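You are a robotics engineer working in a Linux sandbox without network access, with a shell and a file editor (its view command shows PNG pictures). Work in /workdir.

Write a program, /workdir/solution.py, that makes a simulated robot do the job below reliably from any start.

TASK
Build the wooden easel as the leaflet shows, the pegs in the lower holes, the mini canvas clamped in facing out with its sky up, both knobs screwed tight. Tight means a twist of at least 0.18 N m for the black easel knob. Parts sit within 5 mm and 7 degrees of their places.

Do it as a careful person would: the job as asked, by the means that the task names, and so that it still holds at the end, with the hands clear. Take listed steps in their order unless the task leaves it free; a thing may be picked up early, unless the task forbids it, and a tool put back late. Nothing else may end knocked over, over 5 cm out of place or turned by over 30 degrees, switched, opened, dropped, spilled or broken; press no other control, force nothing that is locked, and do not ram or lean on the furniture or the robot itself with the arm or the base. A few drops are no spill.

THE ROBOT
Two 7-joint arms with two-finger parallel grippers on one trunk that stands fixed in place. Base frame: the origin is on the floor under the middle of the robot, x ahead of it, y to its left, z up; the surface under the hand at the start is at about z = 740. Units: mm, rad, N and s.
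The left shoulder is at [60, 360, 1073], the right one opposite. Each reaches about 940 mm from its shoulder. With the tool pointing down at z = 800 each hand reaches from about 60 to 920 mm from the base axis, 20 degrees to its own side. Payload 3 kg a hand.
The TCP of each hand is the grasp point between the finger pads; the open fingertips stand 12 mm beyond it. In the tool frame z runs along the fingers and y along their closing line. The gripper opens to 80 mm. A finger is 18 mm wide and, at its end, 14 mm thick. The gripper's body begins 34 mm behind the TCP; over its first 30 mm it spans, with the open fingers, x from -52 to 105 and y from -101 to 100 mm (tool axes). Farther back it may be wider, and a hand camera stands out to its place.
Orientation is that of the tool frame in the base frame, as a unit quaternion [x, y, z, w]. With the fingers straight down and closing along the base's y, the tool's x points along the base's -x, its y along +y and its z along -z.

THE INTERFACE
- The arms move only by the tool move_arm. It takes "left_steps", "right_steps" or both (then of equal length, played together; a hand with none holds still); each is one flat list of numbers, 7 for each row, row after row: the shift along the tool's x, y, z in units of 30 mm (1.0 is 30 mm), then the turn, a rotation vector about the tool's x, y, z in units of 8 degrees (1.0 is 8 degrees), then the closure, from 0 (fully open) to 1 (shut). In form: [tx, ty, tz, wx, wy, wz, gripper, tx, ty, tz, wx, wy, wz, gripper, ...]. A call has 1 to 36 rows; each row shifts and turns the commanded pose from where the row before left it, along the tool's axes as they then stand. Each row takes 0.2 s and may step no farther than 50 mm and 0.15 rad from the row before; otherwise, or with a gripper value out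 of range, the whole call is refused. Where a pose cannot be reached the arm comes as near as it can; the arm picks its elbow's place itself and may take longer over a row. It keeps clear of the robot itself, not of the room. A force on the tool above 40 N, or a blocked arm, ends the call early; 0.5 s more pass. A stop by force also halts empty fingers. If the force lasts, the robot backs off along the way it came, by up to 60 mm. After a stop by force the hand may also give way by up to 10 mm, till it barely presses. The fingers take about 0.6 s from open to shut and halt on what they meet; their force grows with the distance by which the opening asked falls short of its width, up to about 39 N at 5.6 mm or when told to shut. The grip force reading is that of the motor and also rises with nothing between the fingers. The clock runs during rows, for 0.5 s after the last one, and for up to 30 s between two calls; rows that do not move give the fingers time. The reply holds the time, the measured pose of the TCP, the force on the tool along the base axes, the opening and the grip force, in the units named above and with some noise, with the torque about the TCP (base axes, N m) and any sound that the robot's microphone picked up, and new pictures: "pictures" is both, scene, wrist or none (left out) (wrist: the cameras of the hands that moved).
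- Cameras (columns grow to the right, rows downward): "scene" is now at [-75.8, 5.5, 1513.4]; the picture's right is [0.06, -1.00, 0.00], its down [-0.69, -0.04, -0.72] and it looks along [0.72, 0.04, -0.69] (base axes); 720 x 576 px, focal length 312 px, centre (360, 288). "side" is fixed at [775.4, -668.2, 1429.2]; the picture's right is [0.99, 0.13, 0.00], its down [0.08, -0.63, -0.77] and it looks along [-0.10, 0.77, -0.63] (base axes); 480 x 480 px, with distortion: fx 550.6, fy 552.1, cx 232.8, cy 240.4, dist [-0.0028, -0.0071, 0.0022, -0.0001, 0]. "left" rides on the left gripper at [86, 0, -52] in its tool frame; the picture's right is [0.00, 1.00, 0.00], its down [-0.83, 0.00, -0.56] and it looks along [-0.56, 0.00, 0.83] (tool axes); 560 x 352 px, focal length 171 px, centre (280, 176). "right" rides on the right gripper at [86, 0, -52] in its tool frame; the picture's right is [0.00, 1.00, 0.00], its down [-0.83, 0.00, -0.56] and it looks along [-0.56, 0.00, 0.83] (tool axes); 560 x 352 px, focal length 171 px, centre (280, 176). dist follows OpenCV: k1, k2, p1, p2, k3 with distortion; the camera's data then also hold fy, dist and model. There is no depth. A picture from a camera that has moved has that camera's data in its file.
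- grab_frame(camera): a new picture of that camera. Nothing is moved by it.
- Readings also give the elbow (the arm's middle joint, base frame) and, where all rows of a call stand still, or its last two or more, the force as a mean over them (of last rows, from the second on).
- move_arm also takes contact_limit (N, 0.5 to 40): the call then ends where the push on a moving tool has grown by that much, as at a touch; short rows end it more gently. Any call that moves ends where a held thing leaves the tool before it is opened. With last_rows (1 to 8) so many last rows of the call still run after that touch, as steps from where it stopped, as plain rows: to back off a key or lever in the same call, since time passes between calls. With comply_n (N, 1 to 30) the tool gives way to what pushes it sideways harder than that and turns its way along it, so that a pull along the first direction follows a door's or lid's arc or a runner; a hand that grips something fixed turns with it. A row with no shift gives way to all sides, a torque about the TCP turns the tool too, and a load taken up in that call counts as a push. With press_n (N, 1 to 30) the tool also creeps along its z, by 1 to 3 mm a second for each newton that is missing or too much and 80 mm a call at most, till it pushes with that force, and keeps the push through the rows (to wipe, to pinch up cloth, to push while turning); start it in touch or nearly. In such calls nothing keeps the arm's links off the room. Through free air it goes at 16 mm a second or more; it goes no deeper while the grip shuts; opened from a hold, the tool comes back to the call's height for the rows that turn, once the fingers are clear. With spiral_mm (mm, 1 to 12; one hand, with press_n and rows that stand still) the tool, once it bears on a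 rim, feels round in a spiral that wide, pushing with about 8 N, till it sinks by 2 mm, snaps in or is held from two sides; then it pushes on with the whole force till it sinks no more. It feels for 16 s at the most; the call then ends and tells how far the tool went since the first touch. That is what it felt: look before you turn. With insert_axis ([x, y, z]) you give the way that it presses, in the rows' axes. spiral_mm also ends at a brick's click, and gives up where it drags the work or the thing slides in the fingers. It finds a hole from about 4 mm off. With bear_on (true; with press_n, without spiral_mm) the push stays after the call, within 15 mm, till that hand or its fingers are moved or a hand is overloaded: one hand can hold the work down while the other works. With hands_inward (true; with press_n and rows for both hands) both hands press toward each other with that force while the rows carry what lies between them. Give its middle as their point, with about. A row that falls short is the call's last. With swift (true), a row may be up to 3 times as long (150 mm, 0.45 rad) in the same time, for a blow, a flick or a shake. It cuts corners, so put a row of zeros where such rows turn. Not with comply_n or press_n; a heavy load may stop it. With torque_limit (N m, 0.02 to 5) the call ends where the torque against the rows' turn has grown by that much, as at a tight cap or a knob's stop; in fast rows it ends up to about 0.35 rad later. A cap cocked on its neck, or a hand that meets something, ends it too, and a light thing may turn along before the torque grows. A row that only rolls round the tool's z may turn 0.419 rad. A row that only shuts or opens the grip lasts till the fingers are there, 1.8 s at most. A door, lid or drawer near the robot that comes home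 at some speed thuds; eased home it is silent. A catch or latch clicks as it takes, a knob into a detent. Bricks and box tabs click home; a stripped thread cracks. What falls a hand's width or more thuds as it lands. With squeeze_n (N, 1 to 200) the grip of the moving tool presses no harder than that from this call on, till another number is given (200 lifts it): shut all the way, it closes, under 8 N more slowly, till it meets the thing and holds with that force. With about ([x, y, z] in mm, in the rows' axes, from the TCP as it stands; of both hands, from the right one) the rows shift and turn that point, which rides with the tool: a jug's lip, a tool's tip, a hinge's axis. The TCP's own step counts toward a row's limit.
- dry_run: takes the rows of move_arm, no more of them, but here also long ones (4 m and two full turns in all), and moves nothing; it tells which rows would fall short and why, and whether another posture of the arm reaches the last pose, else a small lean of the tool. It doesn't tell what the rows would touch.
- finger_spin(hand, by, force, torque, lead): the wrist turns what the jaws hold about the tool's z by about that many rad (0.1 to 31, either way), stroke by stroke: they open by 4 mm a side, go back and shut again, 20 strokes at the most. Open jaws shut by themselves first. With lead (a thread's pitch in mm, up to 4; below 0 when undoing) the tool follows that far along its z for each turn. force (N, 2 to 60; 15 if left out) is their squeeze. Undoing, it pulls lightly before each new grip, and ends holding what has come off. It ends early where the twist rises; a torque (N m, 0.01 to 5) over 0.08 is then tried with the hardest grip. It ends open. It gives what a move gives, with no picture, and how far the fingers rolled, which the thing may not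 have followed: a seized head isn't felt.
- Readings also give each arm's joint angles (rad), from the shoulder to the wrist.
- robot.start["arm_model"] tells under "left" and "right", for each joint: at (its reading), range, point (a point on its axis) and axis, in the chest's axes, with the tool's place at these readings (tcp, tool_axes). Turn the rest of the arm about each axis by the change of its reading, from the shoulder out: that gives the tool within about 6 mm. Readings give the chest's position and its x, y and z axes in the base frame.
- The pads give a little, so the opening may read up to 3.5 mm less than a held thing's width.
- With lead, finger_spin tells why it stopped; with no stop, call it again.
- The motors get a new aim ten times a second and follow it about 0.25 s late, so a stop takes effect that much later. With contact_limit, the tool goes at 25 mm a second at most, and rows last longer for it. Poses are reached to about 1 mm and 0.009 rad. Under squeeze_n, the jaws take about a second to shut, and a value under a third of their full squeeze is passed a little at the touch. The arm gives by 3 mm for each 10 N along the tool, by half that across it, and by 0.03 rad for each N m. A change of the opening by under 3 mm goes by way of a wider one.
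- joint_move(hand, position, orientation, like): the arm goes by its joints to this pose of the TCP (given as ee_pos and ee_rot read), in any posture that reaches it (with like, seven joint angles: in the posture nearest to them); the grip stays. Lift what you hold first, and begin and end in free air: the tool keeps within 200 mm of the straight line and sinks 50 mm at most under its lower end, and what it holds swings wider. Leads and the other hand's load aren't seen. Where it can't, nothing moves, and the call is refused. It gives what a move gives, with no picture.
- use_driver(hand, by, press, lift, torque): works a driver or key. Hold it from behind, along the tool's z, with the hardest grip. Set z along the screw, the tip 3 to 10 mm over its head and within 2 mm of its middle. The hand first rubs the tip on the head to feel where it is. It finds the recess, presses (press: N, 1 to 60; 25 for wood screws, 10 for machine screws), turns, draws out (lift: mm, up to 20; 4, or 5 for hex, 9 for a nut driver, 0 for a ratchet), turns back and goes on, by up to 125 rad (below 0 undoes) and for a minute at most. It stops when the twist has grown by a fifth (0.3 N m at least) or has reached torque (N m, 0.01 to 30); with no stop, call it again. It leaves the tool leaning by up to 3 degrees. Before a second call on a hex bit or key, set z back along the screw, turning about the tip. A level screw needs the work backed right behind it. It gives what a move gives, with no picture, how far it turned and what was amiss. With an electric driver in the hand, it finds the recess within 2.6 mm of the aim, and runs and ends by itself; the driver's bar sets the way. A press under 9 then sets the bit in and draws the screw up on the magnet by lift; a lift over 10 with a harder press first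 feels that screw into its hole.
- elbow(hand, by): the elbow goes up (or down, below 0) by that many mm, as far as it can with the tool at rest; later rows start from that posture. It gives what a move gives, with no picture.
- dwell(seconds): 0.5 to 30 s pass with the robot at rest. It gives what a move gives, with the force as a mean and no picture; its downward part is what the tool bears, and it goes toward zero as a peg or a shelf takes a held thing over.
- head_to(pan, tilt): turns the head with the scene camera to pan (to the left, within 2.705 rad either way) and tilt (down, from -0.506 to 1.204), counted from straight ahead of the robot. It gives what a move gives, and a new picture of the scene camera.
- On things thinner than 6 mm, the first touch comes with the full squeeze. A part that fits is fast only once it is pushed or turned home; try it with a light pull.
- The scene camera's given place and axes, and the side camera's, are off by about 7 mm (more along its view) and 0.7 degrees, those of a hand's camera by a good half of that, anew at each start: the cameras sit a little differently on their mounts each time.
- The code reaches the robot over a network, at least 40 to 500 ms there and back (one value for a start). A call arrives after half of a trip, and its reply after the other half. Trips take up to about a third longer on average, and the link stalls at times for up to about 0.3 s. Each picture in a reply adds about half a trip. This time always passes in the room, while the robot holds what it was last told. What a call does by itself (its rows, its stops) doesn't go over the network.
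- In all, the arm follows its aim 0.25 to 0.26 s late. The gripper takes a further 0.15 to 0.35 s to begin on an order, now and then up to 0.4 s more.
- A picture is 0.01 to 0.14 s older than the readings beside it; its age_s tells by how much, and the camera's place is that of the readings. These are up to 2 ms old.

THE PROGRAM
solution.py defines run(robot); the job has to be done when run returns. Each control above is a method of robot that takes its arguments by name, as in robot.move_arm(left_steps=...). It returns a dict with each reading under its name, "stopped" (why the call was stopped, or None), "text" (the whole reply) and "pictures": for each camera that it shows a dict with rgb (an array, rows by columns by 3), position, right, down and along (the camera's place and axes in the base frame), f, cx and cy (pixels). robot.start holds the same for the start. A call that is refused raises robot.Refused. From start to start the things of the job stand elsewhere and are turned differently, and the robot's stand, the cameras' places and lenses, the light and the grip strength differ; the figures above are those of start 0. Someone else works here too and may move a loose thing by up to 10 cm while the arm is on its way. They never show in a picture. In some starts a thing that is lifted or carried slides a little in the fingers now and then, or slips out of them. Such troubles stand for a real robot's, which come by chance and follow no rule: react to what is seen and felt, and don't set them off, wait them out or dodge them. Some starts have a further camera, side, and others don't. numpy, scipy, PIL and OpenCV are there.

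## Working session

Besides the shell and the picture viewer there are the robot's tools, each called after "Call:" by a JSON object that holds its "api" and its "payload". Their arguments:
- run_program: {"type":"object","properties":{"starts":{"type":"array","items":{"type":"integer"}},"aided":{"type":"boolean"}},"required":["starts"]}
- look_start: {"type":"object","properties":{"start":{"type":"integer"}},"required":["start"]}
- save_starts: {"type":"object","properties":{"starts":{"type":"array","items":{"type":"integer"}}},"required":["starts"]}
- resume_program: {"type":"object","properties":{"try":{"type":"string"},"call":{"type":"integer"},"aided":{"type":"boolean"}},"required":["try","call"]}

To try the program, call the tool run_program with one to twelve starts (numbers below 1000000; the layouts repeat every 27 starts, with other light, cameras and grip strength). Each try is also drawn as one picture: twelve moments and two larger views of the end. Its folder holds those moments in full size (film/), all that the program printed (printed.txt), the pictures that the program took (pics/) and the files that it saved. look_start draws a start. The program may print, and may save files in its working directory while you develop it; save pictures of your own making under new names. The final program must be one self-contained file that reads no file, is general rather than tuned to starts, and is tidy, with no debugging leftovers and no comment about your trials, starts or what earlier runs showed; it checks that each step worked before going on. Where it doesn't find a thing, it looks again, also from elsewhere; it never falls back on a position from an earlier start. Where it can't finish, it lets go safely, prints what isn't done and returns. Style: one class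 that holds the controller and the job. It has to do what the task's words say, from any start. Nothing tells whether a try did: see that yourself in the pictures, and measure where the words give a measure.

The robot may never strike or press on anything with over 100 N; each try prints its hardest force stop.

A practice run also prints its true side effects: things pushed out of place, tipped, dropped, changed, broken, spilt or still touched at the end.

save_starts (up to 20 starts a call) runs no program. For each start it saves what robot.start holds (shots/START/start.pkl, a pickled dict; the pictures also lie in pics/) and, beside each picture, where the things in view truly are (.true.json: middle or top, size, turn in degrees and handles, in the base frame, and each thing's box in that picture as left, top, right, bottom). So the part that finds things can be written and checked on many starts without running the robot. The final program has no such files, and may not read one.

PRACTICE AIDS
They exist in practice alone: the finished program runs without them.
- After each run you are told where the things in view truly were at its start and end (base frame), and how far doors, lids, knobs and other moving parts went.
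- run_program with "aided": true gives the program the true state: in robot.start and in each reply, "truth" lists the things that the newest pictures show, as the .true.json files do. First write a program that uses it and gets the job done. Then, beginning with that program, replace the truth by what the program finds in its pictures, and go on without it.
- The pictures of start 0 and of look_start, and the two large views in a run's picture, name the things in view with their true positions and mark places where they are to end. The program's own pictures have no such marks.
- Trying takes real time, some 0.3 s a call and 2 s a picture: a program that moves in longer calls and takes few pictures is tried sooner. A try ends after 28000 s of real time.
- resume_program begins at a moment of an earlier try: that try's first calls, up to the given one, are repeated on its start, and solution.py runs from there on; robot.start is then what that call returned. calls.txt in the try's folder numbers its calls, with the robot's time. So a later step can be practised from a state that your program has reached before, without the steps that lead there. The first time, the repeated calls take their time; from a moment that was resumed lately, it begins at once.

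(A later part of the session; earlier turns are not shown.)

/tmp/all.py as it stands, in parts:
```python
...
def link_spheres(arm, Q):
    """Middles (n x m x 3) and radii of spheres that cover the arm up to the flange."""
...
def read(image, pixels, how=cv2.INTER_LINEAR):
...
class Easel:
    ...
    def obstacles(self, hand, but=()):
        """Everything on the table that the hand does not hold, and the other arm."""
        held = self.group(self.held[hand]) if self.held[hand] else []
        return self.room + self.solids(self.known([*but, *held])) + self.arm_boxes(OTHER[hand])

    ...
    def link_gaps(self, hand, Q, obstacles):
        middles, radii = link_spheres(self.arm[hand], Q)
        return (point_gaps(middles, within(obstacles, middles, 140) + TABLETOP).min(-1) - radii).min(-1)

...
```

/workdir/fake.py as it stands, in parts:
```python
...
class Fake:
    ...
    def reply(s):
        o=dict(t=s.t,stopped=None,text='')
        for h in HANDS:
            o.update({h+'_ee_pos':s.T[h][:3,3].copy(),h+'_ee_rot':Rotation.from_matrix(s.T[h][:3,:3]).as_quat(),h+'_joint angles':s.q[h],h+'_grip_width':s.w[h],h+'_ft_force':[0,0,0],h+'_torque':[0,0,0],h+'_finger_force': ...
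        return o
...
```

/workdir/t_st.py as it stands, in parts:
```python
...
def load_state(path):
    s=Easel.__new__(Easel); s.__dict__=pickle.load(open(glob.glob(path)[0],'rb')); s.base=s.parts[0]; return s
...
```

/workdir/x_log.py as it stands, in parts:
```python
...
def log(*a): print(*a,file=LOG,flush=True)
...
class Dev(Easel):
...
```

```bash
cd /workdir; cut -c1-200 runs/035_start111/log.txt; grep nudge runs/035_start111/moves.txt | grep -v "rest\|settle" | cut -c1-120
```

```text
TAKE c407 t764 knob right firm0 
  confirm v93 m0.72 d0.5,0.0 e-0.7,-0.8,0.0 t0
  held w26.8 f43 -0.8,0.0,1.1|0.0,-0.1,0.0
  inspect v95 m8.7,7.3 base d1.0,0.1 e-1.0,-0.2,-0.1 y-0.6 t0/0 knob d0.2,-0.0,0.9 e-0.5,-0.5,1.2 t10 lean 1.1,-1.7 -0.3,-0.7
    push 0.8,0.6,15.4>6: 0.8,1.4,6.9 F1.3,0.1,0.0
   ! c433 the twist at the wrist rose to the torque asked for []
   ! c434 the twist at the wrist rose to the torque asked for []
TROUBLE c434 the knob does not come tight @ fit_part>thread>screw
survey c461 t1075 cpu2 views10 room105 -0.4,-2.2,-6.1|0.3,-0.1,-0.3 1.4,-1.0,-2.7|-0.2,-0.1,0.0
   bas 0.77 -0.4,-0.2/0.5 sta 0.90 -0.7,-1.3/0.4 kno 0.42 62.8,-138.2z-32 kno 0.86 -1.1,-0.7 blo 0.94 -0.3,-1.2/0.2
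TAKE c461 t1075 knob right firm0 
  confirm v106 m0.73 d0.3,0.0 e-0.9,-0.5,0.0 t0
  held w25.3 f43 0.5,0.0,0.3|0.0,0.3,0.0
  inspect v108 m8.9,6.9 base d0.8,0.2 e0.4,-0.3,-0.1 y0.3 t0/0 knob d0.7,0.0,0.5 e0.3,0.3,0.5 t10 lean 0.2,-0.9 -0.8,0.6
    push -2.7,-1.4,21.1>6: -3.1,-2.2,21.0 F0.1,-0.2,0.7
    push -3.1,-2.2,21.0>16: -3.7,-2.0,20.9 F1.8,-1.8,7.6
    push -3.0,-0.4,20.9>6: -4.0,0.6,21.2 F-0.3,-1.2,1.4
    push -4.0,0.6,21.2>16: -4.5,-0.2,20.9 F0.7,-0.3,0.9
    push -0.2,2.1,21.0>6: -0.3,1.7,21.0 F0.3,-0.4,0.6
    push -0.3,1.7,21.0>16: -0.7,0.9,20.7 F1.4,-0.4,5.9
    push -1.4,0.4,21.0>6: -1.3,-0.6,20.9 F-0.2,0.1,0.8
    push -1.3,-0.6,20.9>16: -1.4,1.3,20.9 F-0.4,-0.1,7.4
    push -1.2,1.2,20.9>6: -0.9,2.3,21.1 F-0.5,-0.3,0.6
    push -0.9,2.3,21.1>16: -0.8,1.8,21.1 F0.8,0.1,0.6
    push 0.0,-2.9,21.0>6: 1.0,-3.0,21.0 F-0.4,0.1,0.1
    push 1.0,-3.0,21.0>16: 0.0,-1.9,21.0 F0.2,-1.2,0.7
    push 0.9,-0.2,20.8>6: 0.8,-1.1,21.0 F-0.9,0.7,-0.7
    push 0.8,-1.1,21.0>16: 0.6,-0.9,20.9 F-0.2,0.4,1.1
    push 0.8,0.4,20.9>6: 0.1,-1.0,21.2 F0.4,-0.2,0.7
    push 0.1,-1.0,21.2>16: 0.2,-1.0,21.1 F0.7,-0.2,6.6
   ! c515 stopped in row 28 (left hand): the arm was blocked; the commanded pose is now the measured one []
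TROUBLE c515 the left hand was stopped while looking round @ fit_part>take_aim>peer
    push -0.1,-0.0,44.8>-8: 0.3,0.4,0.8 F-0.4,0.7,2.2
  confirm v110 m0.72 d1.8,0.1 e-0.6,-0.7,0.0 t0
   ! c524 stopped in row 2 (left hand): the arm was blocked (forearm on something outside); the commanded pose is now the measured one []
TROUBLE c524 the left hand was stopped on its way @ clear_hands>rest
survey c551 t1249 cpu2 views11 room98 -0.4,-2.2,-6.1|0.3,-0.1,-0.3 1.4,-1.0,-2.7|-0.2,-0.1,0.0
   bas 0.80 -0.4,-0.1/0.4 sta 0.86 -0.6,-1.2/0.6 kno 0.41 67.3,-139.3z-32 kno 0.84 -0.9,-1.2 blo 0.91 -0.5,-0.9/0.3
TAKE c551 t1249 knob right firm0 
  confirm v122 m0.72 d0.3,0.1 e-0.7,-1.0,0.0 t0
  held w26.8 f43 0.1,0.0,-0.1|0.0,-0.1,0.0
  inspect v124 m8.9,5.8 base d1.1,0.0 e0.6,0.2,-0.1 y0.4 t0/0 knob d0.2,0.0,1.4 e0.3,-1.0,1.1 t11 lean 1.1,-1.4 -0.6,0.5
    push 0.6,-1.7,21.4>6: 0.8,-2.2,21.5 F-0.2,0.4,0.6
    push 0.8,-2.2,21.5>16: 1.2,-1.1,21.6 F-0.5,-0.1,1.1
    push 0.7,-0.4,21.5>6: 1.1,-1.1,21.7 F0.5,-0.5,0.4
    push 1.1,-1.1,21.7>16: 1.1,-0.5,21.5 F0.1,-0.7,-0.1
    push 1.2,1.0,21.5>6: 1.1,0.5,21.4 F-0.1,0.1,0.1
    push 1.1,0.5,21.4>16: 1.4,0.6,21.1 F0.7,0.3,0.4
    push 1.0,0.5,20.6>6: 1.2,1.5,20.5 F0.8,1.0,0.8
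    push 1.2,1.5,20.5>16: 1.3,1.2,20.4 F1.5,0.0,5.9
    push 0.2,-0.4,20.6>6: 0.3,-0.6,20.6 F0.1,-0.2,0.4
    push 0.3,-0.6,20.6>16: 0.3,-0.7,20.5 F0.6,-0.5,6.8
    push 0.1,-1.6,20.3>6: 0.1,-1.4,20.4 F0.3,-0.1,0.7
    push 0.1,-1.4,20.4>16: 0.3,-1.8,20.2 F1.5,0.7,6.3
    push -0.2,-0.8,20.5>6: -0.3,-1.4,20.5 F0.3,-0.8,0.3
    push -0.3,-1.4,20.5>16: -0.5,-1.3,20.5 F0.1,0.7,0.4
    push 1.8,1.5,20.5>6: 1.9,0.7,20.4 F0.6,-0.2,0.1
    push 1.9,0.7,20.4>16: 1.9,1.4,20.5 F0.8,-0.4,6.7
  inspect v126 m8.9,7.1 base d0.4,0.0 e1.0,0.0,-0.1 y0.4 t0/0 knob d0.3,-0.0,0.7 e0.1,-0.7,1.2 t10 lean -0.2,-0.2 -0.6,-0.1
    push 0.7,0.4,21.1>6: 0.5,0.1,21.1 F-0.4,-0.4,1.1
    push 0.5,0.1,21.1>16: 0.5,0.1,21.1 F0.3,0.3,0.7
    push 0.7,-0.4,21.2>6: 0.4,-0.2,21.2 F-0.1,0.4,0.1
    push 0.4,-0.2,21.2>16: 1.8,-0.1,21.3 F-0.6,-0.1,-0.6
    push 0.6,0.9,21.3>6: 0.6,1.4,21.3 F-0.1,-0.8,0.9
    push 0.6,1.4,21.3>16: 0.6,1.3,21.3 F0.7,0.0,0.7
    push 0.2,0.4,21.3>6: 0.2,0.1,21.3 F0.8,0.1,0.1
    push 0.2,0.1,21.3>16: 0.5,0.1,21.3 F0.2,1.0,1.4
    push -0.1,-0.9,21.4>6: -0.1,-1.4,21.4 F0.0,0.0,0.7
    push -0.1,-1.4,21.4>16: -0.3,-1.2,21.1 F0.3,-0.8,0.0
    push -0.4,-1.0,21.2>6: 0.2,-1.0,21.1 F0.9,0.5,0.2
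    push 0.2,-1.0,21.1>16: -0.2,-0.7,21.1 F0.5,0.2,1.8
    push 1.1,-0.7,21.2>6: 1.3,-0.5,21.2 F0.0,-0.8,0.1
    push 1.3,-0.5,21.2>16: 0.8,-1.3,21.2 F1.0,-0.4,0.5
    push 0.9,0.7,21.1>6: 0.6,-0.9,21.0 F-1.6,-0.8,0.2
    push 0.6,-0.9,21.0>16: 0.4,0.2,21.2 F0.4,-0.7,0.2
  inspect v128 m8.6,6.4 base d0.7,0.0 e0.5,0.6,-0.1 y0.4 t0/0 knob d-0.9,0.0,0.9 e0.6,-0.9,2.2 t10 lean 0.9,-1.2 0.0,-0.2
    push 0.3,-0.3,22.2>6: 0.5,-0.9,22.1 F0.6,0.6,1.2
    push 0.5,-0.9,22.1>16: -0.3,-0.9,22.3 F0.5,0.4,-0.1
    push -0.2,1.4,22.1>6: -0.3,1.4,22.2 F-0.2,0.2,0.1
    push -0.3,1.4,22.2>16: -0.0,1.2,22.1 F-0.8,0.3,0.8
    push -0.6,0.5,22.3>6: -0.3,0.5,22.2 F0.6,0.7,0.8
    push -0.3,0.5,22.2>16: -0.3,0.6,22.2 F0.1,-0.1,1.1
    push -0.5,-1.5,22.3>6: -0.0,-0.9,22.1 F-0.1,-1.0,-0.2
    push -0.0,-0.9,22.1>16: 0.6,-0.9,22.2 F1.1,0.3,0.3
    push 0.3,-1.1,22.2>6: -0.3,-1.2,22.2 F0.3,1.4,-0.2
    push -0.3,-1.2,22.2>16: 0.0,-0.8,22.5 F-0.2,-0.2,0.0
    push 0.7,-2.4,22.1>6: 0.3,-2.2,22.1 F-0.5,0.0,1.7
    push 0.3,-2.2,22.1>16: 0.2,-2.0,22.1 F1.2,-0.1,1.8
    push -0.3,-1.7,22.0>6: -0.3,-2.2,22.2 F-0.5,1.0,0.3
    push -0.3,-2.2,22.2>16: -0.2,-1.9,22.1 F0.0,0.1,0.1
    push 0.2,1.9,22.0>6: 0.1,1.3,22.2 F0.5,0.2,0.3
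    push 0.1,1.3,22.2>16: 0.2,1.3,22.1 F0.5,0.4,0.5
    push -0.1,3.3,22.0>6: 0.4,3.6,22.1 F-0.7,1.1,0.4
    push 0.4,3.6,22.1>16: 0.4,3.6,22.1 F-0.3,-0.5,0.0
    push -0.4,2.1,22.3>6: -0.3,1.7,22.3 F-0.2,0.5,0.9
    push -0.3,1.7,22.3>16: -0.5,1.7,22.3 F0.2,-0.6,0.9
    push -1.1,0.2,22.1>6: -1.0,-0.3,22.2 F0.2,0.5,1.2
    push -1.0,-0.3,22.2>16: -0.7,-0.4,22.2 F-0.1,0.4,0.6
    push -1.3,1.2,22.2>6: -1.3,1.6,22.2 F0.5,-0.5,1.1
    push -1.3,1.6,22.2>16: -1.6,1.4,22.2 F-0.4,0.2,-0.7
    push -1.3,-1.6,22.0>6: -0.9,-1.5,22.1 F0.1,-0.5,2.0
    push -0.9,-1.5,22.1>16: -1.1,-2.5,22.4 F0.0,0.2,1.2
    push -0.5,-2.0,22.3>6: -0.6,-1.9,22.3 F0.3,0.0,0.5
    push -0.6,-1.9,22.3>16: -0.4,-1.9,22.3 F0.3,0.2,1.2
    push 1.0,-2.8,22.3>6: 0.7,-1.8,22.2 F0.4,0.0,0.7
    push 0.7,-1.8,22.2>16: 0.8,-1.9,22.2 F-0.1,0.6,1.2
    push 1.3,-1.2,22.3>6: 1.1,-1.3,22.3 F-1.0,-1.2,1.4
    push 1.1,-1.3,22.3>16: 1.1,-1.4,22.3 F-0.6,-0.8,0.3
    push 1.9,0.0,22.3>6: 2.2,0.0,22.2 F0.2,0.5,0.2
    push 2.2,0.0,22.2>16: 2.7,0.1,22.3 F0.1,0.1,0.5
    push 2.5,0.8,22.2>6: 3.2,0.3,22.4 F0.2,0.0,0.7
    push 3.2,0.3,22.4>16: 2.9,0.4,22.4 F0.9,0.4,0.1
    push 2.8,1.7,22.1>6: 3.5,1.5,22.0 F0.2,-0.8,1.1
    push 3.5,1.5,22.0>16: 3.1,1.6,22.0 F-0.3,0.4,-0.2
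    push 4.1,0.3,22.0>22: 4.0,0.4,22.0 F0.5,-0.3,0.4
  inspect v130 m9.0,6.1 base d0.2,0.0 e0.6,0.8,-0.1 y0.4 t0/0 knob d-0.2,0.0,0.2 e0.2,-1.8,1.6 t10 lean 0.7,-0.8 0.3,0.2
    push -0.6,0.8,22.2>6: -0.4,1.0,22.3 F-0.1,0.9,1.3
    push -0.4,1.0,22.3>16: 0.5,0.2,22.4 F0.5,0.1,-0.9
    push 0.8,1.9,22.5>6: 0.9,1.7,22.6 F0.5,-0.5,-0.4
    push 0.9,1.7,22.6>16: 0.5,1.5,22.6 F0.2,0.2,1.8
    push -0.4,1.7,22.3>6: -0.3,2.5,22.4 F0.4,-0.2,-0.2
    push -0.3,2.5,22.4>16: -0.2,1.8,22.3 F0.5,0.6,0.9
    push -0.5,-1.6,22.6>6: 0.2,-2.4,22.2 F0.0,0.6,-0.1
    push 0.2,-2.4,22.2>16: -0.7,-1.7,22.1 F0.3,0.3,0.7
    push -0.6,-1.8,22.2>6: -0.5,-1.6,22.1 F0.6,0.2,0.6
    push -0.5,-1.6,22.1>16: -0.7,-1.9,22.2 F0.9,0.2,0.1
    push 1.7,-0.3,22.4>6: 1.7,-0.8,22.4 F1.1,-0.5,1.1
    push 1.7,-0.8,22.4>16: 1.4,-0.4,22.4 F-0.3,0.6,1.9
    push 2.0,-0.4,22.3>6: 2.1,-0.4,22.4 F0.2,-0.2,1.1
    push 2.1,-0.4,22.4>16: 1.9,-1.1,22.4 F1.2,0.3,1.5
    push 1.3,2.6,22.4>6: 1.4,2.7,22.4 F0.1,-0.1,0.9
    push 1.4,2.7,22.4>16: 1.4,3.0,22.4 F0.1,0.4,1.6
    push 0.4,3.6,22.5>6: 0.6,3.5,22.5 F0.4,0.4,-0.1
    push 0.6,3.5,22.5>16: 0.7,3.8,22.5 F1.3,-0.1,-0.2
    push -0.3,1.9,22.3>6: -0.2,2.3,22.3 F-0.4,-0.1,0.3
    push -0.2,2.3,22.3>16: -0.0,1.8,22.3 F0.5,0.0,0.2
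    push -1.1,0.8,22.3>6: -0.7,1.5,22.3 F0.5,-0.2,1.1
    push -0.7,1.5,22.3>16: -0.9,0.9,22.3 F-0.6,0.0,1.1
    push -1.2,-1.0,22.4>6: -0.4,-1.4,22.5 F0.9,0.4,-0.7
    push -0.4,-1.4,22.5>16: -0.4,-1.9,22.5 F0.9,0.3,0.9
    push -0.9,-0.3,22.5>6: -1.0,0.1,22.2 F-0.1,-0.1,1.6
    push -1.0,0.1,22.2>16: -1.0,0.3,22.3 F0.3,0.0,1.1
    push -0.7,-2.4,22.3>6: -0.6,-2.9,22.2 F0.4,-0.7,1.0
    push -0.6,-2.9,22.2>16: -0.5,-3.2,22.2 F0.0,0.6,0.5
    push -0.4,-3.7,22.4>6: -0.2,-4.2,22.3 F-0.3,0.0,0.3
    push -0.2,-4.2,22.3>16: -0.1,-3.6,22.3 F0.0,-0.3,-0.1
    push 0.7,-1.8,22.2>6: 0.4,-1.4,22.3 F-0.8,0.5,1.2
    push 0.4,-1.4,22.3>16: 0.4,-1.5,22.2 F-0.1,0.8,0.5
    push 2.3,-0.7,22.5>6: 2.3,-0.9,22.5 F-0.1,-0.5,1.1
    push 2.3,-0.9,22.5>16: 2.3,-1.4,22.5 F0.0,0.6,0.2
    push 2.3,2.9,22.4>6: 2.2,2.6,22.5 F-0.9,0.3,0.1
    push 2.2,2.6,22.5>16: 2.0,3.0,22.5 F-0.6,0.3,0.6
    push 0.7,1.3,22.5>6: 0.8,0.1,22.6 F-0.5,0.5,1.1
    push 0.8,0.1,22.6>16: 1.6,0.6,22.4 F0.5,0.9,0.3
    push 2.4,-0.4,22.4>22: 3.5,-0.0,22.5 F-0.3,-0.4,1.4
TROUBLE c816 the knob does not go in @ fit_part
    push -0.5,-0.8,45.5>-8: -0.3,-0.4,2.5 F0.2,0.4,0.7
  confirm v131 m0.73 d1.9,0.0 e-0.5,-0.9,0.0 t0
survey c848 t1665 cpu2 views10 room117 -0.4,-2.2,-6.1|0.3,-0.1,-0.3 1.4,-1.0,-2.7|-0.2,-0.1,0.0
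   bas 0.78 -0.8,-0.3/0.5 sta 0.92 -0.5,-1.0/0.5 kno 0.45 66.6,-137.2z-32 kno 0.86 -0.4,-0.9 blo 0.93 -0.3,-0.5/0.4
TAKE c848 t1665 knob right firm0 
  confirm v142 m0.73 d0.3,0.1 e-0.5,-0.7,0.0 t0
  held w25.4 f43 0.2,0.0,0.1|0.0,-0.2,0.0
  inspect v144 m9.0,7.0 base d1.4,0.1 e0.6,-0.2,-0.1 y0.5 t0/0 knob d0.1,0.0,-2.8 e-0.3,0.2,1.0 t10 lean -0.1,-0.5 -1.4,0.3
    push -2.3,-0.1,20.3>6: -2.7,0.2,20.4 F-0.4,-0.5,-0.3
    push -2.7,0.2,20.4>16: -2.7,1.3,20.6 F0.0,0.4,0.4
    push -0.2,-0.2,20.5>6: -0.3,-0.6,20.4 F1.3,0.9,0.0
    push -0.3,-0.6,20.4>16: -0.3,-0.5,20.3 F0.9,-0.3,7.8
    push -0.6,1.2,20.5>6: -0.0,1.1,20.5 F0.6,0.4,0.1
    push -0.0,1.1,20.5>16: 0.7,0.6,20.5 F0.6,-0.9,0.0
    push -0.4,0.7,20.6>6: -0.3,0.6,20.7 F0.5,0.3,0.8
    push -0.3,0.6,20.7>16: -0.2,0.6,20.5 F2.2,-0.7,6.5
    push -0.6,0.0,20.5>6: -0.7,0.1,20.6 F0.8,0.4,0.2
    push -0.7,0.1,20.6>16: -0.9,-0.2,20.5 F-0.1,0.1,-0.3
    push -0.7,-1.3,20.4>6: -0.7,-1.4,20.4 F-0.2,0.6,1.3
    push -0.7,-1.4,20.4>16: -0.7,-1.7,20.4 F0.6,-0.8,7.6
    push 1.6,-1.1,20.5>6: 2.3,-1.4,20.4 F-0.1,0.7,0.8
    push 2.3,-1.4,20.4>16: 1.9,-1.6,20.2 F0.2,-0.4,7.4
    push 1.0,0.8,20.7>6: 1.1,0.1,20.5 F0.5,-0.3,1.2
    push 1.1,0.1,20.5>16: 0.8,0.1,20.5 F0.6,-1.6,5.9
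  inspect v146 m8.7,7.5 base d0.5,0.1 e0.7,0.3,-0.1 y0.4 t0/0 knob d0.9,-0.1,-0.1 e-0.1,-0.1,0.3 t10 lean -0.1,-0.6 -0.8,-0.0
    push 1.3,1.2,20.7>6: 1.4,1.3,20.7 F0.7,0.0,-0.3
    push 1.4,1.3,20.7>16: 1.1,1.2,20.6 F1.4,-0.7,6.7
    push 0.9,0.5,20.6>6: 0.9,0.6,20.6 F0.6,-0.1,0.4
    push 0.9,0.6,20.6>16: 0.9,1.3,20.5 F0.1,-0.3,7.5
    push 0.7,1.7,20.4>6: 0.7,1.3,20.4 F0.8,0.0,0.9
    push 0.7,1.3,20.4>16: 0.4,1.0,20.6 F0.4,0.1,0.6
    push -1.8,1.4,20.3>6: -1.6,1.6,20.4 F0.0,-0.4,-0.3
    push -1.6,1.6,20.4>16: -1.5,1.7,20.3 F0.7,0.3,7.6
    push -1.3,-0.5,20.4>6: -1.3,-0.7,20.4 F0.8,0.1,0.7
    push -1.3,-0.7,20.4>16: -0.5,-0.9,20.5 F0.0,-0.4,1.0
    push 0.5,-1.2,20.4>6: 0.5,-1.1,20.4 F-0.4,-0.4,0.4
    push 0.5,-1.1,20.4>16: -0.2,-1.2,20.6 F1.1,-1.3,7.0
    push -0.4,-0.4,20.4>6: -0.8,-0.1,20.5 F-0.4,0.6,-0.1
    push -0.8,-0.1,20.5>16: -0.4,-1.0,20.3 F1.9,0.0,7.5
    push 0.9,-0.2,20.5>6: 0.8,-0.9,20.5 F1.2,-0.1,0.6
    push 0.8,-0.9,20.5>16: 0.7,-0.6,20.3 F0.0,-0.5,7.9
  inspect v148 m8.4,7.5 base d0.5,0.0 e0.4,0.0,-0.1 y0.4 t0/0 knob d0.2,-0.2,-0.0 e-0.3,-0.1,0.8 t10 lean -0.4,0.2 -0.9,0.1
    push 0.5,0.3,20.4>6: 0.4,0.5,20.4 F-0.1,-0.3,0.5
    push 0.4,0.5,20.4>16: 0.3,0.6,20.3 F1.9,-1.7,7.0
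    push -0.2,1.5,20.5>6: -0.7,1.8,20.5 F1.2,-0.4,0.3
    push -0.7,1.8,20.5>16: -0.6,1.6,20.5 F0.8,-0.5,6.6
    push -0.3,1.4,20.5>6: -0.3,1.1,20.5 F-0.9,0.1,0.8
    push -0.3,1.1,20.5>16: -0.3,1.9,20.4 F1.5,-1.4,6.9
    push -0.6,-0.3,20.4>6: -0.6,-0.9,20.4 F-0.6,0.2,0.5
    push -0.6,-0.9,20.4>16: -0.6,-0.8,20.2 F1.2,0.4,7.1
    push -0.0,-2.2,20.5>6: -0.2,-1.9,20.6 F-0.1,0.0,-0.1
    push -0.2,-1.9,20.6>16: -0.1,-1.8,20.5 F0.6,0.0,7.1
    push 0.4,-0.8,20.5>6: 0.4,-0.6,20.5 F1.0,0.1,0.6
    push 0.4,-0.6,20.5>16: 0.1,-0.9,20.5 F0.7,0.4,-0.3
    push 0.4,0.2,20.3>6: -0.1,-0.3,20.5 F-0.1,0.4,0.6
    push -0.1,-0.3,20.5>16: 0.1,-0.2,20.5 F0.1,1.0,0.2
    push -0.1,2.4,20.4>6: -0.8,2.0,20.3 F0.1,0.6,0.6
    push -0.8,2.0,20.3>16: -0.7,2.0,20.2 F0.9,0.0,6.5
    push -1.0,2.1,20.4>6: -0.0,1.8,20.4 F-0.4,0.0,1.2
    push -0.0,1.8,20.4>16: -0.4,0.8,20.3 F0.6,-0.2,7.8
    push -0.8,0.9,20.5>6: -0.9,0.2,20.4 F0.3,0.5,0.5
    push -0.9,0.2,20.4>16: -1.5,-0.1,20.3 F0.3,0.0,1.1
    push -2.3,0.3,20.4>6: -2.3,-1.0,20.3 F-0.1,0.7,0.8
    push -2.3,-1.0,20.3>16: -2.3,-0.9,20.2 F-0.4,-1.1,7.4
    push -2.3,-1.0,20.3>6: -2.4,-0.8,20.3 F0.7,0.3,0.3
    push -2.4,-0.8,20.3>16: -2.6,0.1,20.2 F1.4,-0.4,6.4
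    push -1.1,-1.9,20.4>6: -1.2,-1.7,20.4 F0.3,0.9,0.9
    push -1.2,-1.7,20.4>16: -1.1,-1.8,20.4 F0.1,-0.2,5.2
    push -0.9,-2.1,20.3>6: -0.8,-1.9,20.4 F-0.1,-0.5,0.7
    push -0.8,-1.9,20.4>16: -0.7,-2.3,20.2 F0.9,-0.3,6.4
    push 0.8,-2.2,20.3>6: 0.7,-2.0,20.2 F0.1,0.0,0.9
    push 0.7,-2.0,20.2>16: 0.6,-2.1,20.1 F1.7,-0.3,6.8
    push 2.2,-1.3,20.3>6: 1.8,-0.1,20.5 F-0.2,-0.5,0.2
    push 1.8,-0.1,20.5>16: 1.7,-1.0,20.1 F0.2,-0.6,5.2
    push 3.4,-1.7,20.4>6: 3.5,-2.7,20.3 F0.5,-0.7,-0.2
    push 3.5,-2.7,20.3>16: 3.4,-3.3,20.1 F1.0,-0.2,7.0
    push 2.5,1.3,20.6>6: 2.6,0.7,20.6 F0.0,-0.7,0.0
    push 2.6,0.7,20.6>16: 2.4,1.6,20.4 F0.5,-0.3,-0.1
    push 1.4,2.4,20.4>6: 2.0,2.4,20.6 F0.4,0.2,1.3
    push 2.0,2.4,20.6>16: 1.8,2.4,20.6 F0.9,-0.6,0.5
TROUBLE c1026 the left hand was stopped while looking round @ fit_part>take_aim>peer
    push 0.9,0.4,44.8>-8: 1.0,0.1,0.4 F0.3,-0.1,0.5
  confirm v149 m0.73 d0.6,0.1 e-1.0,-0.4,0.0 t0
survey c1062 t1977 cpu1 views10 room99 -0.4,-2.2,-6.1|0.3,-0.1,-0.3 1.4,-1.0,-2.7|-0.2,-0.1,0.0
   bas 0.77 -0.3,-0.0/0.4 sta 0.89 -0.8,-0.7/0.4 kno 0.48 67.6,-137.0z-32 kno 0.87 -1.3,-0.5 blo 0.95 -0.8,-0.8/0.4
TAKE c1062 t1977 knob right firm0 
  confirm v160 m0.72 d0.2,0.1 e-1.2,-0.8,0.0 t0
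  held w25.4 f43 0.8,0.0,0.3|0.0,0.4,0.0
  inspect v162 m8.8,6.9 base d1.1,0.1 e0.8,-0.2,-0.1 y0.6 t0/0 knob d-0.5,0.0,-1.5 e0.6,-0.6,0.7 t10 lean -0.1,-0.9 -1.2,0.4
    push 0.1,0.4,21.0>6: 0.1,0.6,21.0 F0.7,0.4,-0.1
    push 0.1,0.6,21.0>16: -0.2,1.2,20.8 F-0.1,0.3,-0.4
    push 0.0,0.0,21.1>6: -0.0,0.1,21.1 F-0.1,-1.0,1.5
    push -0.0,0.1,21.1>16: 0.2,0.9,21.0 F0.3,0.6,0.2
    push -0.7,0.5,21.0>6: -1.1,-0.0,21.0 F-0.5,-0.3,0.8
    push -1.1,-0.0,21.0>16: -1.7,-0.6,20.8 F0.1,0.6,0.8
    push -1.6,1.1,21.0>6: -1.6,1.4,20.9 F0.1,-0.1,2.0
    push -1.6,1.4,20.9>16: -1.5,1.4,20.9 F-0.4,0.6,1.1
    push -0.9,-0.2,20.9>6: -1.0,-1.1,20.9 F-0.5,1.2,0.9
    push -1.0,-1.1,20.9>16: -0.9,-1.0,20.8 F2.4,0.5,6.8
    push -0.6,-1.2,20.8>6: -0.6,-0.8,20.9 F-0.7,0.1,0.6
    push -0.6,-0.8,20.9>16: -0.5,-1.1,20.8 F0.6,0.2,6.9
    push 0.8,-0.6,20.9>6: 0.7,-0.4,20.9 F0.5,-0.6,0.8
    push 0.7,-0.4,20.9>16: 0.4,-0.5,20.8 F1.7,0.0,7.3
    push 0.9,-1.1,20.9>6: 2.3,-1.5,21.0 F-0.1,-0.5,-0.2
    push 2.3,-1.5,21.0>16: 1.9,-0.9,20.9 F0.3,-1.8,6.7
  inspect v164 m8.7,7.3 base d0.2,0.1 e0.6,-0.2,-0.1 y0.5 t0/0 knob d1.3,-0.1,-0.5 e0.3,-0.1,0.1 t10 lean -0.9,-1.2 -1.6,0.1
    push -0.6,-0.2,20.6>6: -0.7,-1.2,20.8 F0.1,-0.1,-0.2
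    push -0.7,-1.2,20.8>16: -1.0,-1.0,20.7 F1.3,-1.3,7.5
    push -1.1,0.0,20.6>6: -1.4,-0.1,20.6 F1.7,-0.7,0.9
    push -1.4,-0.1,20.6>16: -1.8,0.6,20.6 F1.2,-1.7,7.1
    push -1.9,1.9,20.6>6: -1.9,1.9,20.6 F0.1,-0.6,1.0
    push -1.9,1.9,20.6>16: -1.6,2.7,20.6 F0.6,0.6,6.6
    push -1.6,1.0,20.6>6: -1.3,0.7,20.7 F0.0,-0.4,0.2
    push -1.3,0.7,20.7>16: -1.5,1.3,20.5 F1.1,0.2,7.1
    push -1.3,0.8,20.8>6: -1.1,1.2,20.6 F-0.6,1.3,1.0
    push -1.1,1.2,20.6>16: -0.8,1.3,20.7 F-0.3,-0.6,1.4
    push 0.5,-1.0,20.7>6: 0.5,-1.1,20.7 F0.3,0.6,1.3
    push 0.5,-1.1,20.7>16: 0.5,-0.4,20.6 F1.0,0.7,7.2
    push 0.4,-0.1,20.7>6: 0.4,-0.3,20.7 F-0.1,0.9,1.4
    push 0.4,-0.3,20.7>16: 0.1,0.5,20.7 F0.6,-1.1,7.3
    push -0.1,0.6,20.6>6: -0.5,-0.4,20.6 F0.7,0.3,0.7
    push -0.5,-0.4,20.6>16: -0.4,-0.2,20.6 F-0.8,0.2,0.6
  inspect v166 m9.0,6.6 base d0.5,0.1 e0.3,0.2,-0.1 y0.4 t0/0 knob d-0.4,0.0,0.4 e0.4,-0.6,1.0 t11 lean 0.2,-0.7 -0.3,-0.4
    push 0.5,-0.4,21.2>6: 0.5,-1.0,21.1 F0.6,-0.2,1.2
    push 0.5,-1.0,21.1>16: 0.4,0.1,21.1 F1.2,-1.0,6.0
    push 0.5,2.0,21.2>6: 0.4,2.5,21.2 F-0.1,0.2,1.1
    push 0.4,2.5,21.2>16: 0.3,3.3,21.1 F0.6,1.0,0.8
    push 0.3,-0.3,21.1>6: 0.9,-0.5,21.3 F-0.3,0.2,0.9
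    push 0.9,-0.5,21.3>16: 1.8,-0.4,20.9 F0.6,0.8,0.9
    push 0.2,-0.3,21.1>6: 0.3,-0.5,21.2 F0.3,1.1,1.3
    push 0.3,-0.5,21.2>16: 0.4,-0.2,21.1 F-0.8,0.1,0.1
    push -0.3,-1.1,21.1>6: -1.3,-1.3,21.2 F1.1,-0.1,0.5
    push -1.3,-1.3,21.2>16: -1.3,-0.9,21.3 F0.7,-0.1,1.1
    push 1.2,-0.5,21.2>6: 1.0,-1.5,21.2 F0.1,1.0,1.2
    push 1.0,-1.5,21.2>16: 1.7,-1.9,21.0 F0.8,0.2,0.3
    push 1.1,1.1,21.3>6: 1.1,1.6,21.1 F-0.2,-0.2,0.4
    push 1.1,1.6,21.1>16: 0.8,1.4,21.1 F1.1,0.4,0.8
    push 0.3,2.3,21.2>6: 0.4,2.2,21.1 F-0.6,0.0,0.9
    push 0.4,2.2,21.1>16: 0.0,1.9,21.2 F0.1,-0.6,1.2
    push -1.0,1.9,21.2>6: -0.9,1.7,21.2 F0.5,-0.1,1.5
    push -0.9,1.7,21.2>16: -0.9,1.6,21.2 F0.1,0.5,1.1
    push -1.8,1.2,21.0>6: -1.7,1.5,21.0 F0.1,0.0,0.8
    push -1.7,1.5,21.0>16: -1.7,1.7,21.0 F0.0,0.2,0.5
    push -2.1,1.0,21.1>6: -1.0,0.6,21.0 F-0.1,0.2,0.0
    push -1.0,0.6,21.0>16: -1.2,0.8,21.1 F-0.4,-0.2,0.2
    push -1.8,-1.1,21.1>6: -2.0,-1.2,21.0 F-0.3,-1.1,0.8
    push -2.0,-1.2,21.0>16: -2.1,-1.0,21.0 F0.0,-2.1,7.3
    push -2.0,-2.1,21.1>6: -2.0,-2.2,21.1 F0.8,0.3,0.3
    push -2.0,-2.2,21.1>16: -2.6,-2.4,21.0 F1.1,-0.3,1.9
    push -0.6,-3.2,21.2>6: -1.0,-2.7,21.3 F0.0,-0.5,0.2
    push -1.0,-2.7,21.3>16: -1.0,-2.3,21.0 F-0.8,0.1,-0.4
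    push 0.3,-1.7,21.0>6: 0.4,-2.4,21.1 F0.3,-0.7,1.8
    push 0.4,-2.4,21.1>16: 0.9,-1.7,21.0 F0.5,0.4,0.3
    push 1.4,-1.6,21.0>6: 1.2,-1.4,21.0 F-0.3,-1.0,0.1
    push 1.2,-1.4,21.0>16: 0.5,-1.5,20.9 F1.0,-0.5,6.7
    push 0.7,-0.6,21.2>6: 0.6,-0.4,21.3 F0.8,1.1,-0.5
    push 0.6,-0.4,21.3>16: 0.4,-0.3,21.3 F-0.5,0.4,0.4
    push 2.2,0.2,21.0>6: 2.1,-0.2,21.0 F0.5,0.2,0.6
    push 2.1,-0.2,21.0>16: 1.9,-0.1,20.9 F0.4,0.6,6.1
    push 2.1,1.9,21.1>6: 2.3,1.5,21.1 F-0.5,-0.4,0.6
    push 2.3,1.5,21.1>16: 2.3,1.1,21.1 F0.3,0.1,0.7
  inspect v168 m8.6,7.7 base d0.2,0.0 e0.5,0.2,-0.1 y0.4 t0/0 knob d0.7,-0.0,-0.5 e0.3,0.6,0.6 t10 lean -0.8,-0.7 -0.9,-0.1
    push -0.2,0.6,20.6>6: 0.0,-0.2,20.6 F0.5,-0.1,1.3
    push 0.0,-0.2,20.6>16: -0.1,0.6,20.3 F0.9,-0.9,6.2
    push -0.1,2.1,20.5>6: -0.5,2.7,20.5 F-1.0,-0.1,1.3
    push -0.5,2.7,20.5>16: -0.7,2.5,20.3 F1.9,-0.1,6.4
    push -0.8,0.3,20.5>6: -0.6,-0.4,20.5 F1.8,-0.3,1.7
    push -0.6,-0.4,20.5>16: -0.7,-0.7,20.4 F2.1,-0.7,6.5
    push -0.8,-0.4,20.4>6: -0.8,-0.8,20.5 F0.8,-1.1,-0.1
    push -0.8,-0.8,20.5>16: -0.6,0.0,20.6 F-0.9,0.2,-0.3
    push -0.6,-1.9,20.8>6: -0.8,-2.0,20.8 F0.7,0.0,0.4
    push -0.8,-2.0,20.8>16: -1.0,-1.9,20.7 F1.6,-2.0,6.3
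    push 0.6,-1.0,20.4>6: 0.4,-1.5,20.4 F-0.5,0.2,0.6
    push 0.4,-1.5,20.4>16: 0.9,-1.6,20.4 F0.1,0.8,0.2
    push 0.3,1.8,20.5>6: 0.3,2.1,20.8 F0.4,0.3,-0.1
    push 0.3,2.1,20.8>16: 0.1,1.7,20.7 F-0.7,0.7,0.0
    push -0.8,2.6,20.7>6: -0.8,2.4,20.6 F0.1,0.0,0.8
    push -0.8,2.4,20.6>16: -0.0,2.5,20.5 F0.9,1.2,6.3
    push -0.8,2.6,20.7>6: -0.3,1.9,20.6 F0.2,-0.3,0.8
    push -0.3,1.9,20.6>16: -0.3,2.4,20.4 F0.8,-0.4,6.6
    push -1.1,3.2,20.5>6: -0.8,2.9,20.5 F0.3,1.2,0.8
    push -0.8,2.9,20.5>16: -1.0,2.9,20.5 F0.1,0.4,1.6
    push -1.8,-0.4,20.6>6: -1.6,0.3,20.6 F-0.4,-0.9,0.2
    push -1.6,0.3,20.6>16: -1.7,0.6,20.5 F0.0,-0.2,0.4
    push -1.8,-2.0,20.6>6: -1.8,-2.1,20.5 F0.2,0.0,0.3
    push -1.8,-2.1,20.5>16: -1.7,-2.2,20.4 F1.6,0.5,6.9
    push -1.2,-2.1,20.6>6: -1.4,-2.4,20.5 F0.5,0.3,0.9
    push -1.4,-2.4,20.5>16: -1.7,-1.8,20.5 F0.2,-1.1,7.6
    push -0.4,-1.8,20.6>6: -0.3,-1.6,20.6 F0.4,0.5,1.0
    push -0.3,-1.6,20.6>16: -0.6,-1.6,20.6 F0.9,1.1,1.0
    push 1.1,-2.8,20.5>6: 0.9,-1.9,20.5 F-1.2,-0.2,-0.1
    push 0.9,-1.9,20.5>16: 0.8,-1.8,20.5 F0.7,-0.3,-0.2
    push 1.6,-1.7,20.6>6: 1.0,-1.8,20.6 F0.3,0.4,0.5
    push 1.0,-1.8,20.6>16: 1.1,-1.3,20.5 F0.2,-1.0,6.4
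    push 1.3,0.2,20.4>6: 1.3,-0.0,20.4 F0.2,0.2,-0.5
    push 1.3,-0.0,20.4>16: 1.0,-0.1,20.4 F1.2,-1.8,7.1
    push 1.6,1.7,20.6>6: 1.6,1.0,20.6 F1.0,-0.1,0.9
    push 1.6,1.0,20.6>16: 1.4,1.6,20.5 F1.6,-1.4,7.4
    push 1.2,2.6,20.6>6: 1.5,2.1,20.5 F0.4,-0.2,0.2
    push 1.5,2.1,20.5>16: 1.1,3.8,20.7 F-0.6,1.1,0.9
TROUBLE c1326 the knob does not go in @ fit_part
    push 0.1,-0.3,45.0>-8: 1.7,1.1,2.9 F0.2,-0.4,-0.3
  confirm v169 m0.74 d0.9,0.1 e-0.7,-1.0,0.0 t0
survey c1361 t2388 cpu2 views11 room92 -0.4,-2.2,-6.1|0.3,-0.1,-0.3 1.4,-1.0,-2.7|-0.2,-0.1,0.0
   bas 0.75 -0.6,-0.3/0.4 sta 0.89 -0.7,-1.3/0.5 kno 0.37 64.5,-139.6z-32 kno 0.85 -1.1,-1.1 blo 0.94 -0.7,-1.1/0.3
END t2388 cpu49 9
```

```bash
cd /workdir; export OMP_NUM_THREADS=1 OPENBLAS_NUM_THREADS=1
cat > lg.sh <<'E'
# lg.sh DIR [width]: log with runs of pushes folded
awk '/^    push/{n++; last=$0; next} {if(n){print last " (x" n ")"; n=0} print}' $(ls -d runs/*$1* | tail -1)/log.txt | cut -c1-${2:-170}
E
cat > x_stop.py <<'E'
_att=Dev.attempt
def att(s,*a):
    if not _att(s,*a): raise SystemExit
    return True
Dev.attempt=att
_run0=run
def run(robot):
    try: _run0(robot)
    except SystemExit: pass
E
awk '($1>=426&&$1<=434)||($1>=513&&$1<=515)||($1>=522&&$1<=526)||($1>=1024&&$1<=1026)' runs/035_start111/moves.txt | cut -c1-140
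cat > t_x.py <<'E'
__name__='x'
exec(open('t_st.py').read())
for n in (515,524,1026):
    s=load_state('runs/035_start111/trouble%d.pkl'%n); print(n,s.joints['left'],s.tool['left'][:3,3],s.tool['left'][:3,2]); print(s.reply['text'][:10], s.reply['stopped'],s.reply['left_elbow'],s.reply['right_elbow'])
    m,r=link_spheres(s.arm['left'],s.joints['left']); print(m[0,[1,2,3,5,8,11,16]].round().tolist()); print(' wall',s.room[0][0][1,3]-50,'gap',s.link_gaps('left',s.joints['left'][None],s.obstacles('left')))
E
python t_x.py
```

```text
426 806.2 r 664.6,-72.6,1042.5 F -0.3,0.0,0.0 T -0.1,0.1,0.3 w26.8  bring>settle
427 809.0 r 663.9,-72.6,1034.0 F 1.3,0.1,0.0 T 0.2,-0.9,0.0 w26.8 STOP push>push
428 810.5 r 663.9,-72.6,1034.0 F 0.5,1.1,-1.1 T 0.3,-0.1,0.2 w39.6  thread>screw>fingers
429 811.3 r 664.1,-72.1,1033.9 F 0.7,0.8,0.1 T 0.1,-0.1,-0.1 w39.6  screw>settle
430 877.2 r 662.8,-71.8,1032.6 F -0.4,-0.1,0.8 T 0.0,-0.1,-0.2 w42.2  fit_part>thread>screw
431 943.6 r 662.7,-72.1,1030.7 F 0.4,0.1,0.8 T 0.1,0.1,0.1 w42.7  fit_part>thread>screw
432 981.6 r 662.3,-72.8,1030.1 F -0.6,0.4,0.5 T 0.2,-0.2,0.1 w40.2 STOP fit_part>thread>screw
433 1019.3 r 661.9,-72.6,1031.1 F -0.1,-0.5,0.3 T -0.3,-0.1,0.0 w40.5 STOP fit_part>thread>screw
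434 1020.1 r 661.9,-72.6,1031.1 F 0.1,-0.2,0.2 T 0.0,0.0,0.2 w40.5  clear_hands>let_go>fingers
514 1166.0 l 430.8,403.4,1070.7 F 0.3,0.2,0.1 T 0.0,-0.1,-0.1 w79.9 STOP fit_part>take_aim>peer
515 1173.5 r 620.8,-372.1,832.5 F -0.7,0.6,-0.1 T -0.3,0.0,-0.1 w25.3  clear_hands>carry>travel
522 1186.3 r 429.9,-430.7,1071.4 F -0.2,0.3,-0.4 T 0.0,-0.1,-0.1 w40.4  clear_hands>rest
523 1187.8 l 430.1,404.2,1071.5 F 0.6,1.1,1.5 T -0.6,0.1,-0.1 w79.9 STOP clear_hands>rest
524 1195.3 l 428.0,426.6,1068.0 F 0.3,-0.3,0.3 T -0.3,0.0,-0.1 w79.9  clear_hands>rest
525 1200.2 l 429.3,430.5,1070.4 F 0.6,1.0,0.9 T -0.3,-0.1,0.0 w79.9  <genexpr>>clear_hands>rest
526 1202.5 l 634.0,413.9,1011.9 F -0.4,0.4,0.4 T -0.1,0.4,-0.1 w79.9  survey>survey
1024 1895.6 l 522.9,-51.7,1064.9 F -0.1,0.7,0.1 T 0.1,0.2,0.1 w79.9  fit_part>take_aim>peer
1025 1896.6 l 544.7,-71.1,1015.3 F -0.5,-0.1,-1.1 T 0.0,-0.2,0.4 w79.9  fit_part>take_aim>peer
1026 1903.4 r 618.4,-372.7,835.1 F -0.6,-0.2,1.5 T -0.4,-0.1,-0.3 w25.4  clear_hands>carry>travel
515 [-1.8  1.3  2.1  2.5 -1.1  1.8  0.7] [ 430.8  403.4 1070.7] [ 0.   0.1 -1. ]
t: 1166.0
 stopped in row 28 (left hand): the arm was blocked; the commanded pose is now the measured one [58.2, 662.6, 1192.4] [289.6, -299.6, 1297.5]
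[[58.0, 664.0, 1191.0], [135.0, 608.0, 1214.0], [197.0, 563.0, 1233.0], [259.0, 517.0, 1251.0], [314.0, 477.0, 1268.0], [366.0, 438.0, 1283.0], [428.0, 372.0, 1308.0]]
 wall 724.0 gap [-50.3]
524 [-1.8  1.3  2.1  2.5 -1.1  1.8  0.7] [ 430.1  404.2 1071.5] [ 0.   0.1 -1. ]
t: 1187.8
 stopped in row 2 (left hand): the arm was blocked (forearm on something outside); the commanded pose is now the measured one [57.2, 663.7, 1192.3] [-32.9, -366.1, 1388.5]
[[57.0, 664.0, 1193.0], [134.0, 607.0, 1216.0], [196.0, 562.0, 1234.0], [257.0, 517.0, 1252.0], [313.0, 477.0, 1269.0], [366.0, 439.0, 1284.0], [427.0, 372.0, 1309.0]]
 wall 724.0 gap [-49.6]
1026 [ 0.3  0.4  0.6  2.3 -2.5  1.5 -1.6] [ 544.7  -71.1 1015.3] [ 1.  -0.2  0.2]
t: 1896.6
 None [227.4, 253.4, 1334.0] [291.8, -305.4, 1298.2]
[[229.0, 255.0, 1332.0], [256.0, 193.0, 1260.0], [277.0, 143.0, 1204.0], [298.0, 94.0, 1147.0], [318.0, 49.0, 1095.0], [336.0, 7.0, 1047.0], [313.0, -33.0, 965.0]]
 wall 724.0 gap [113.]
```

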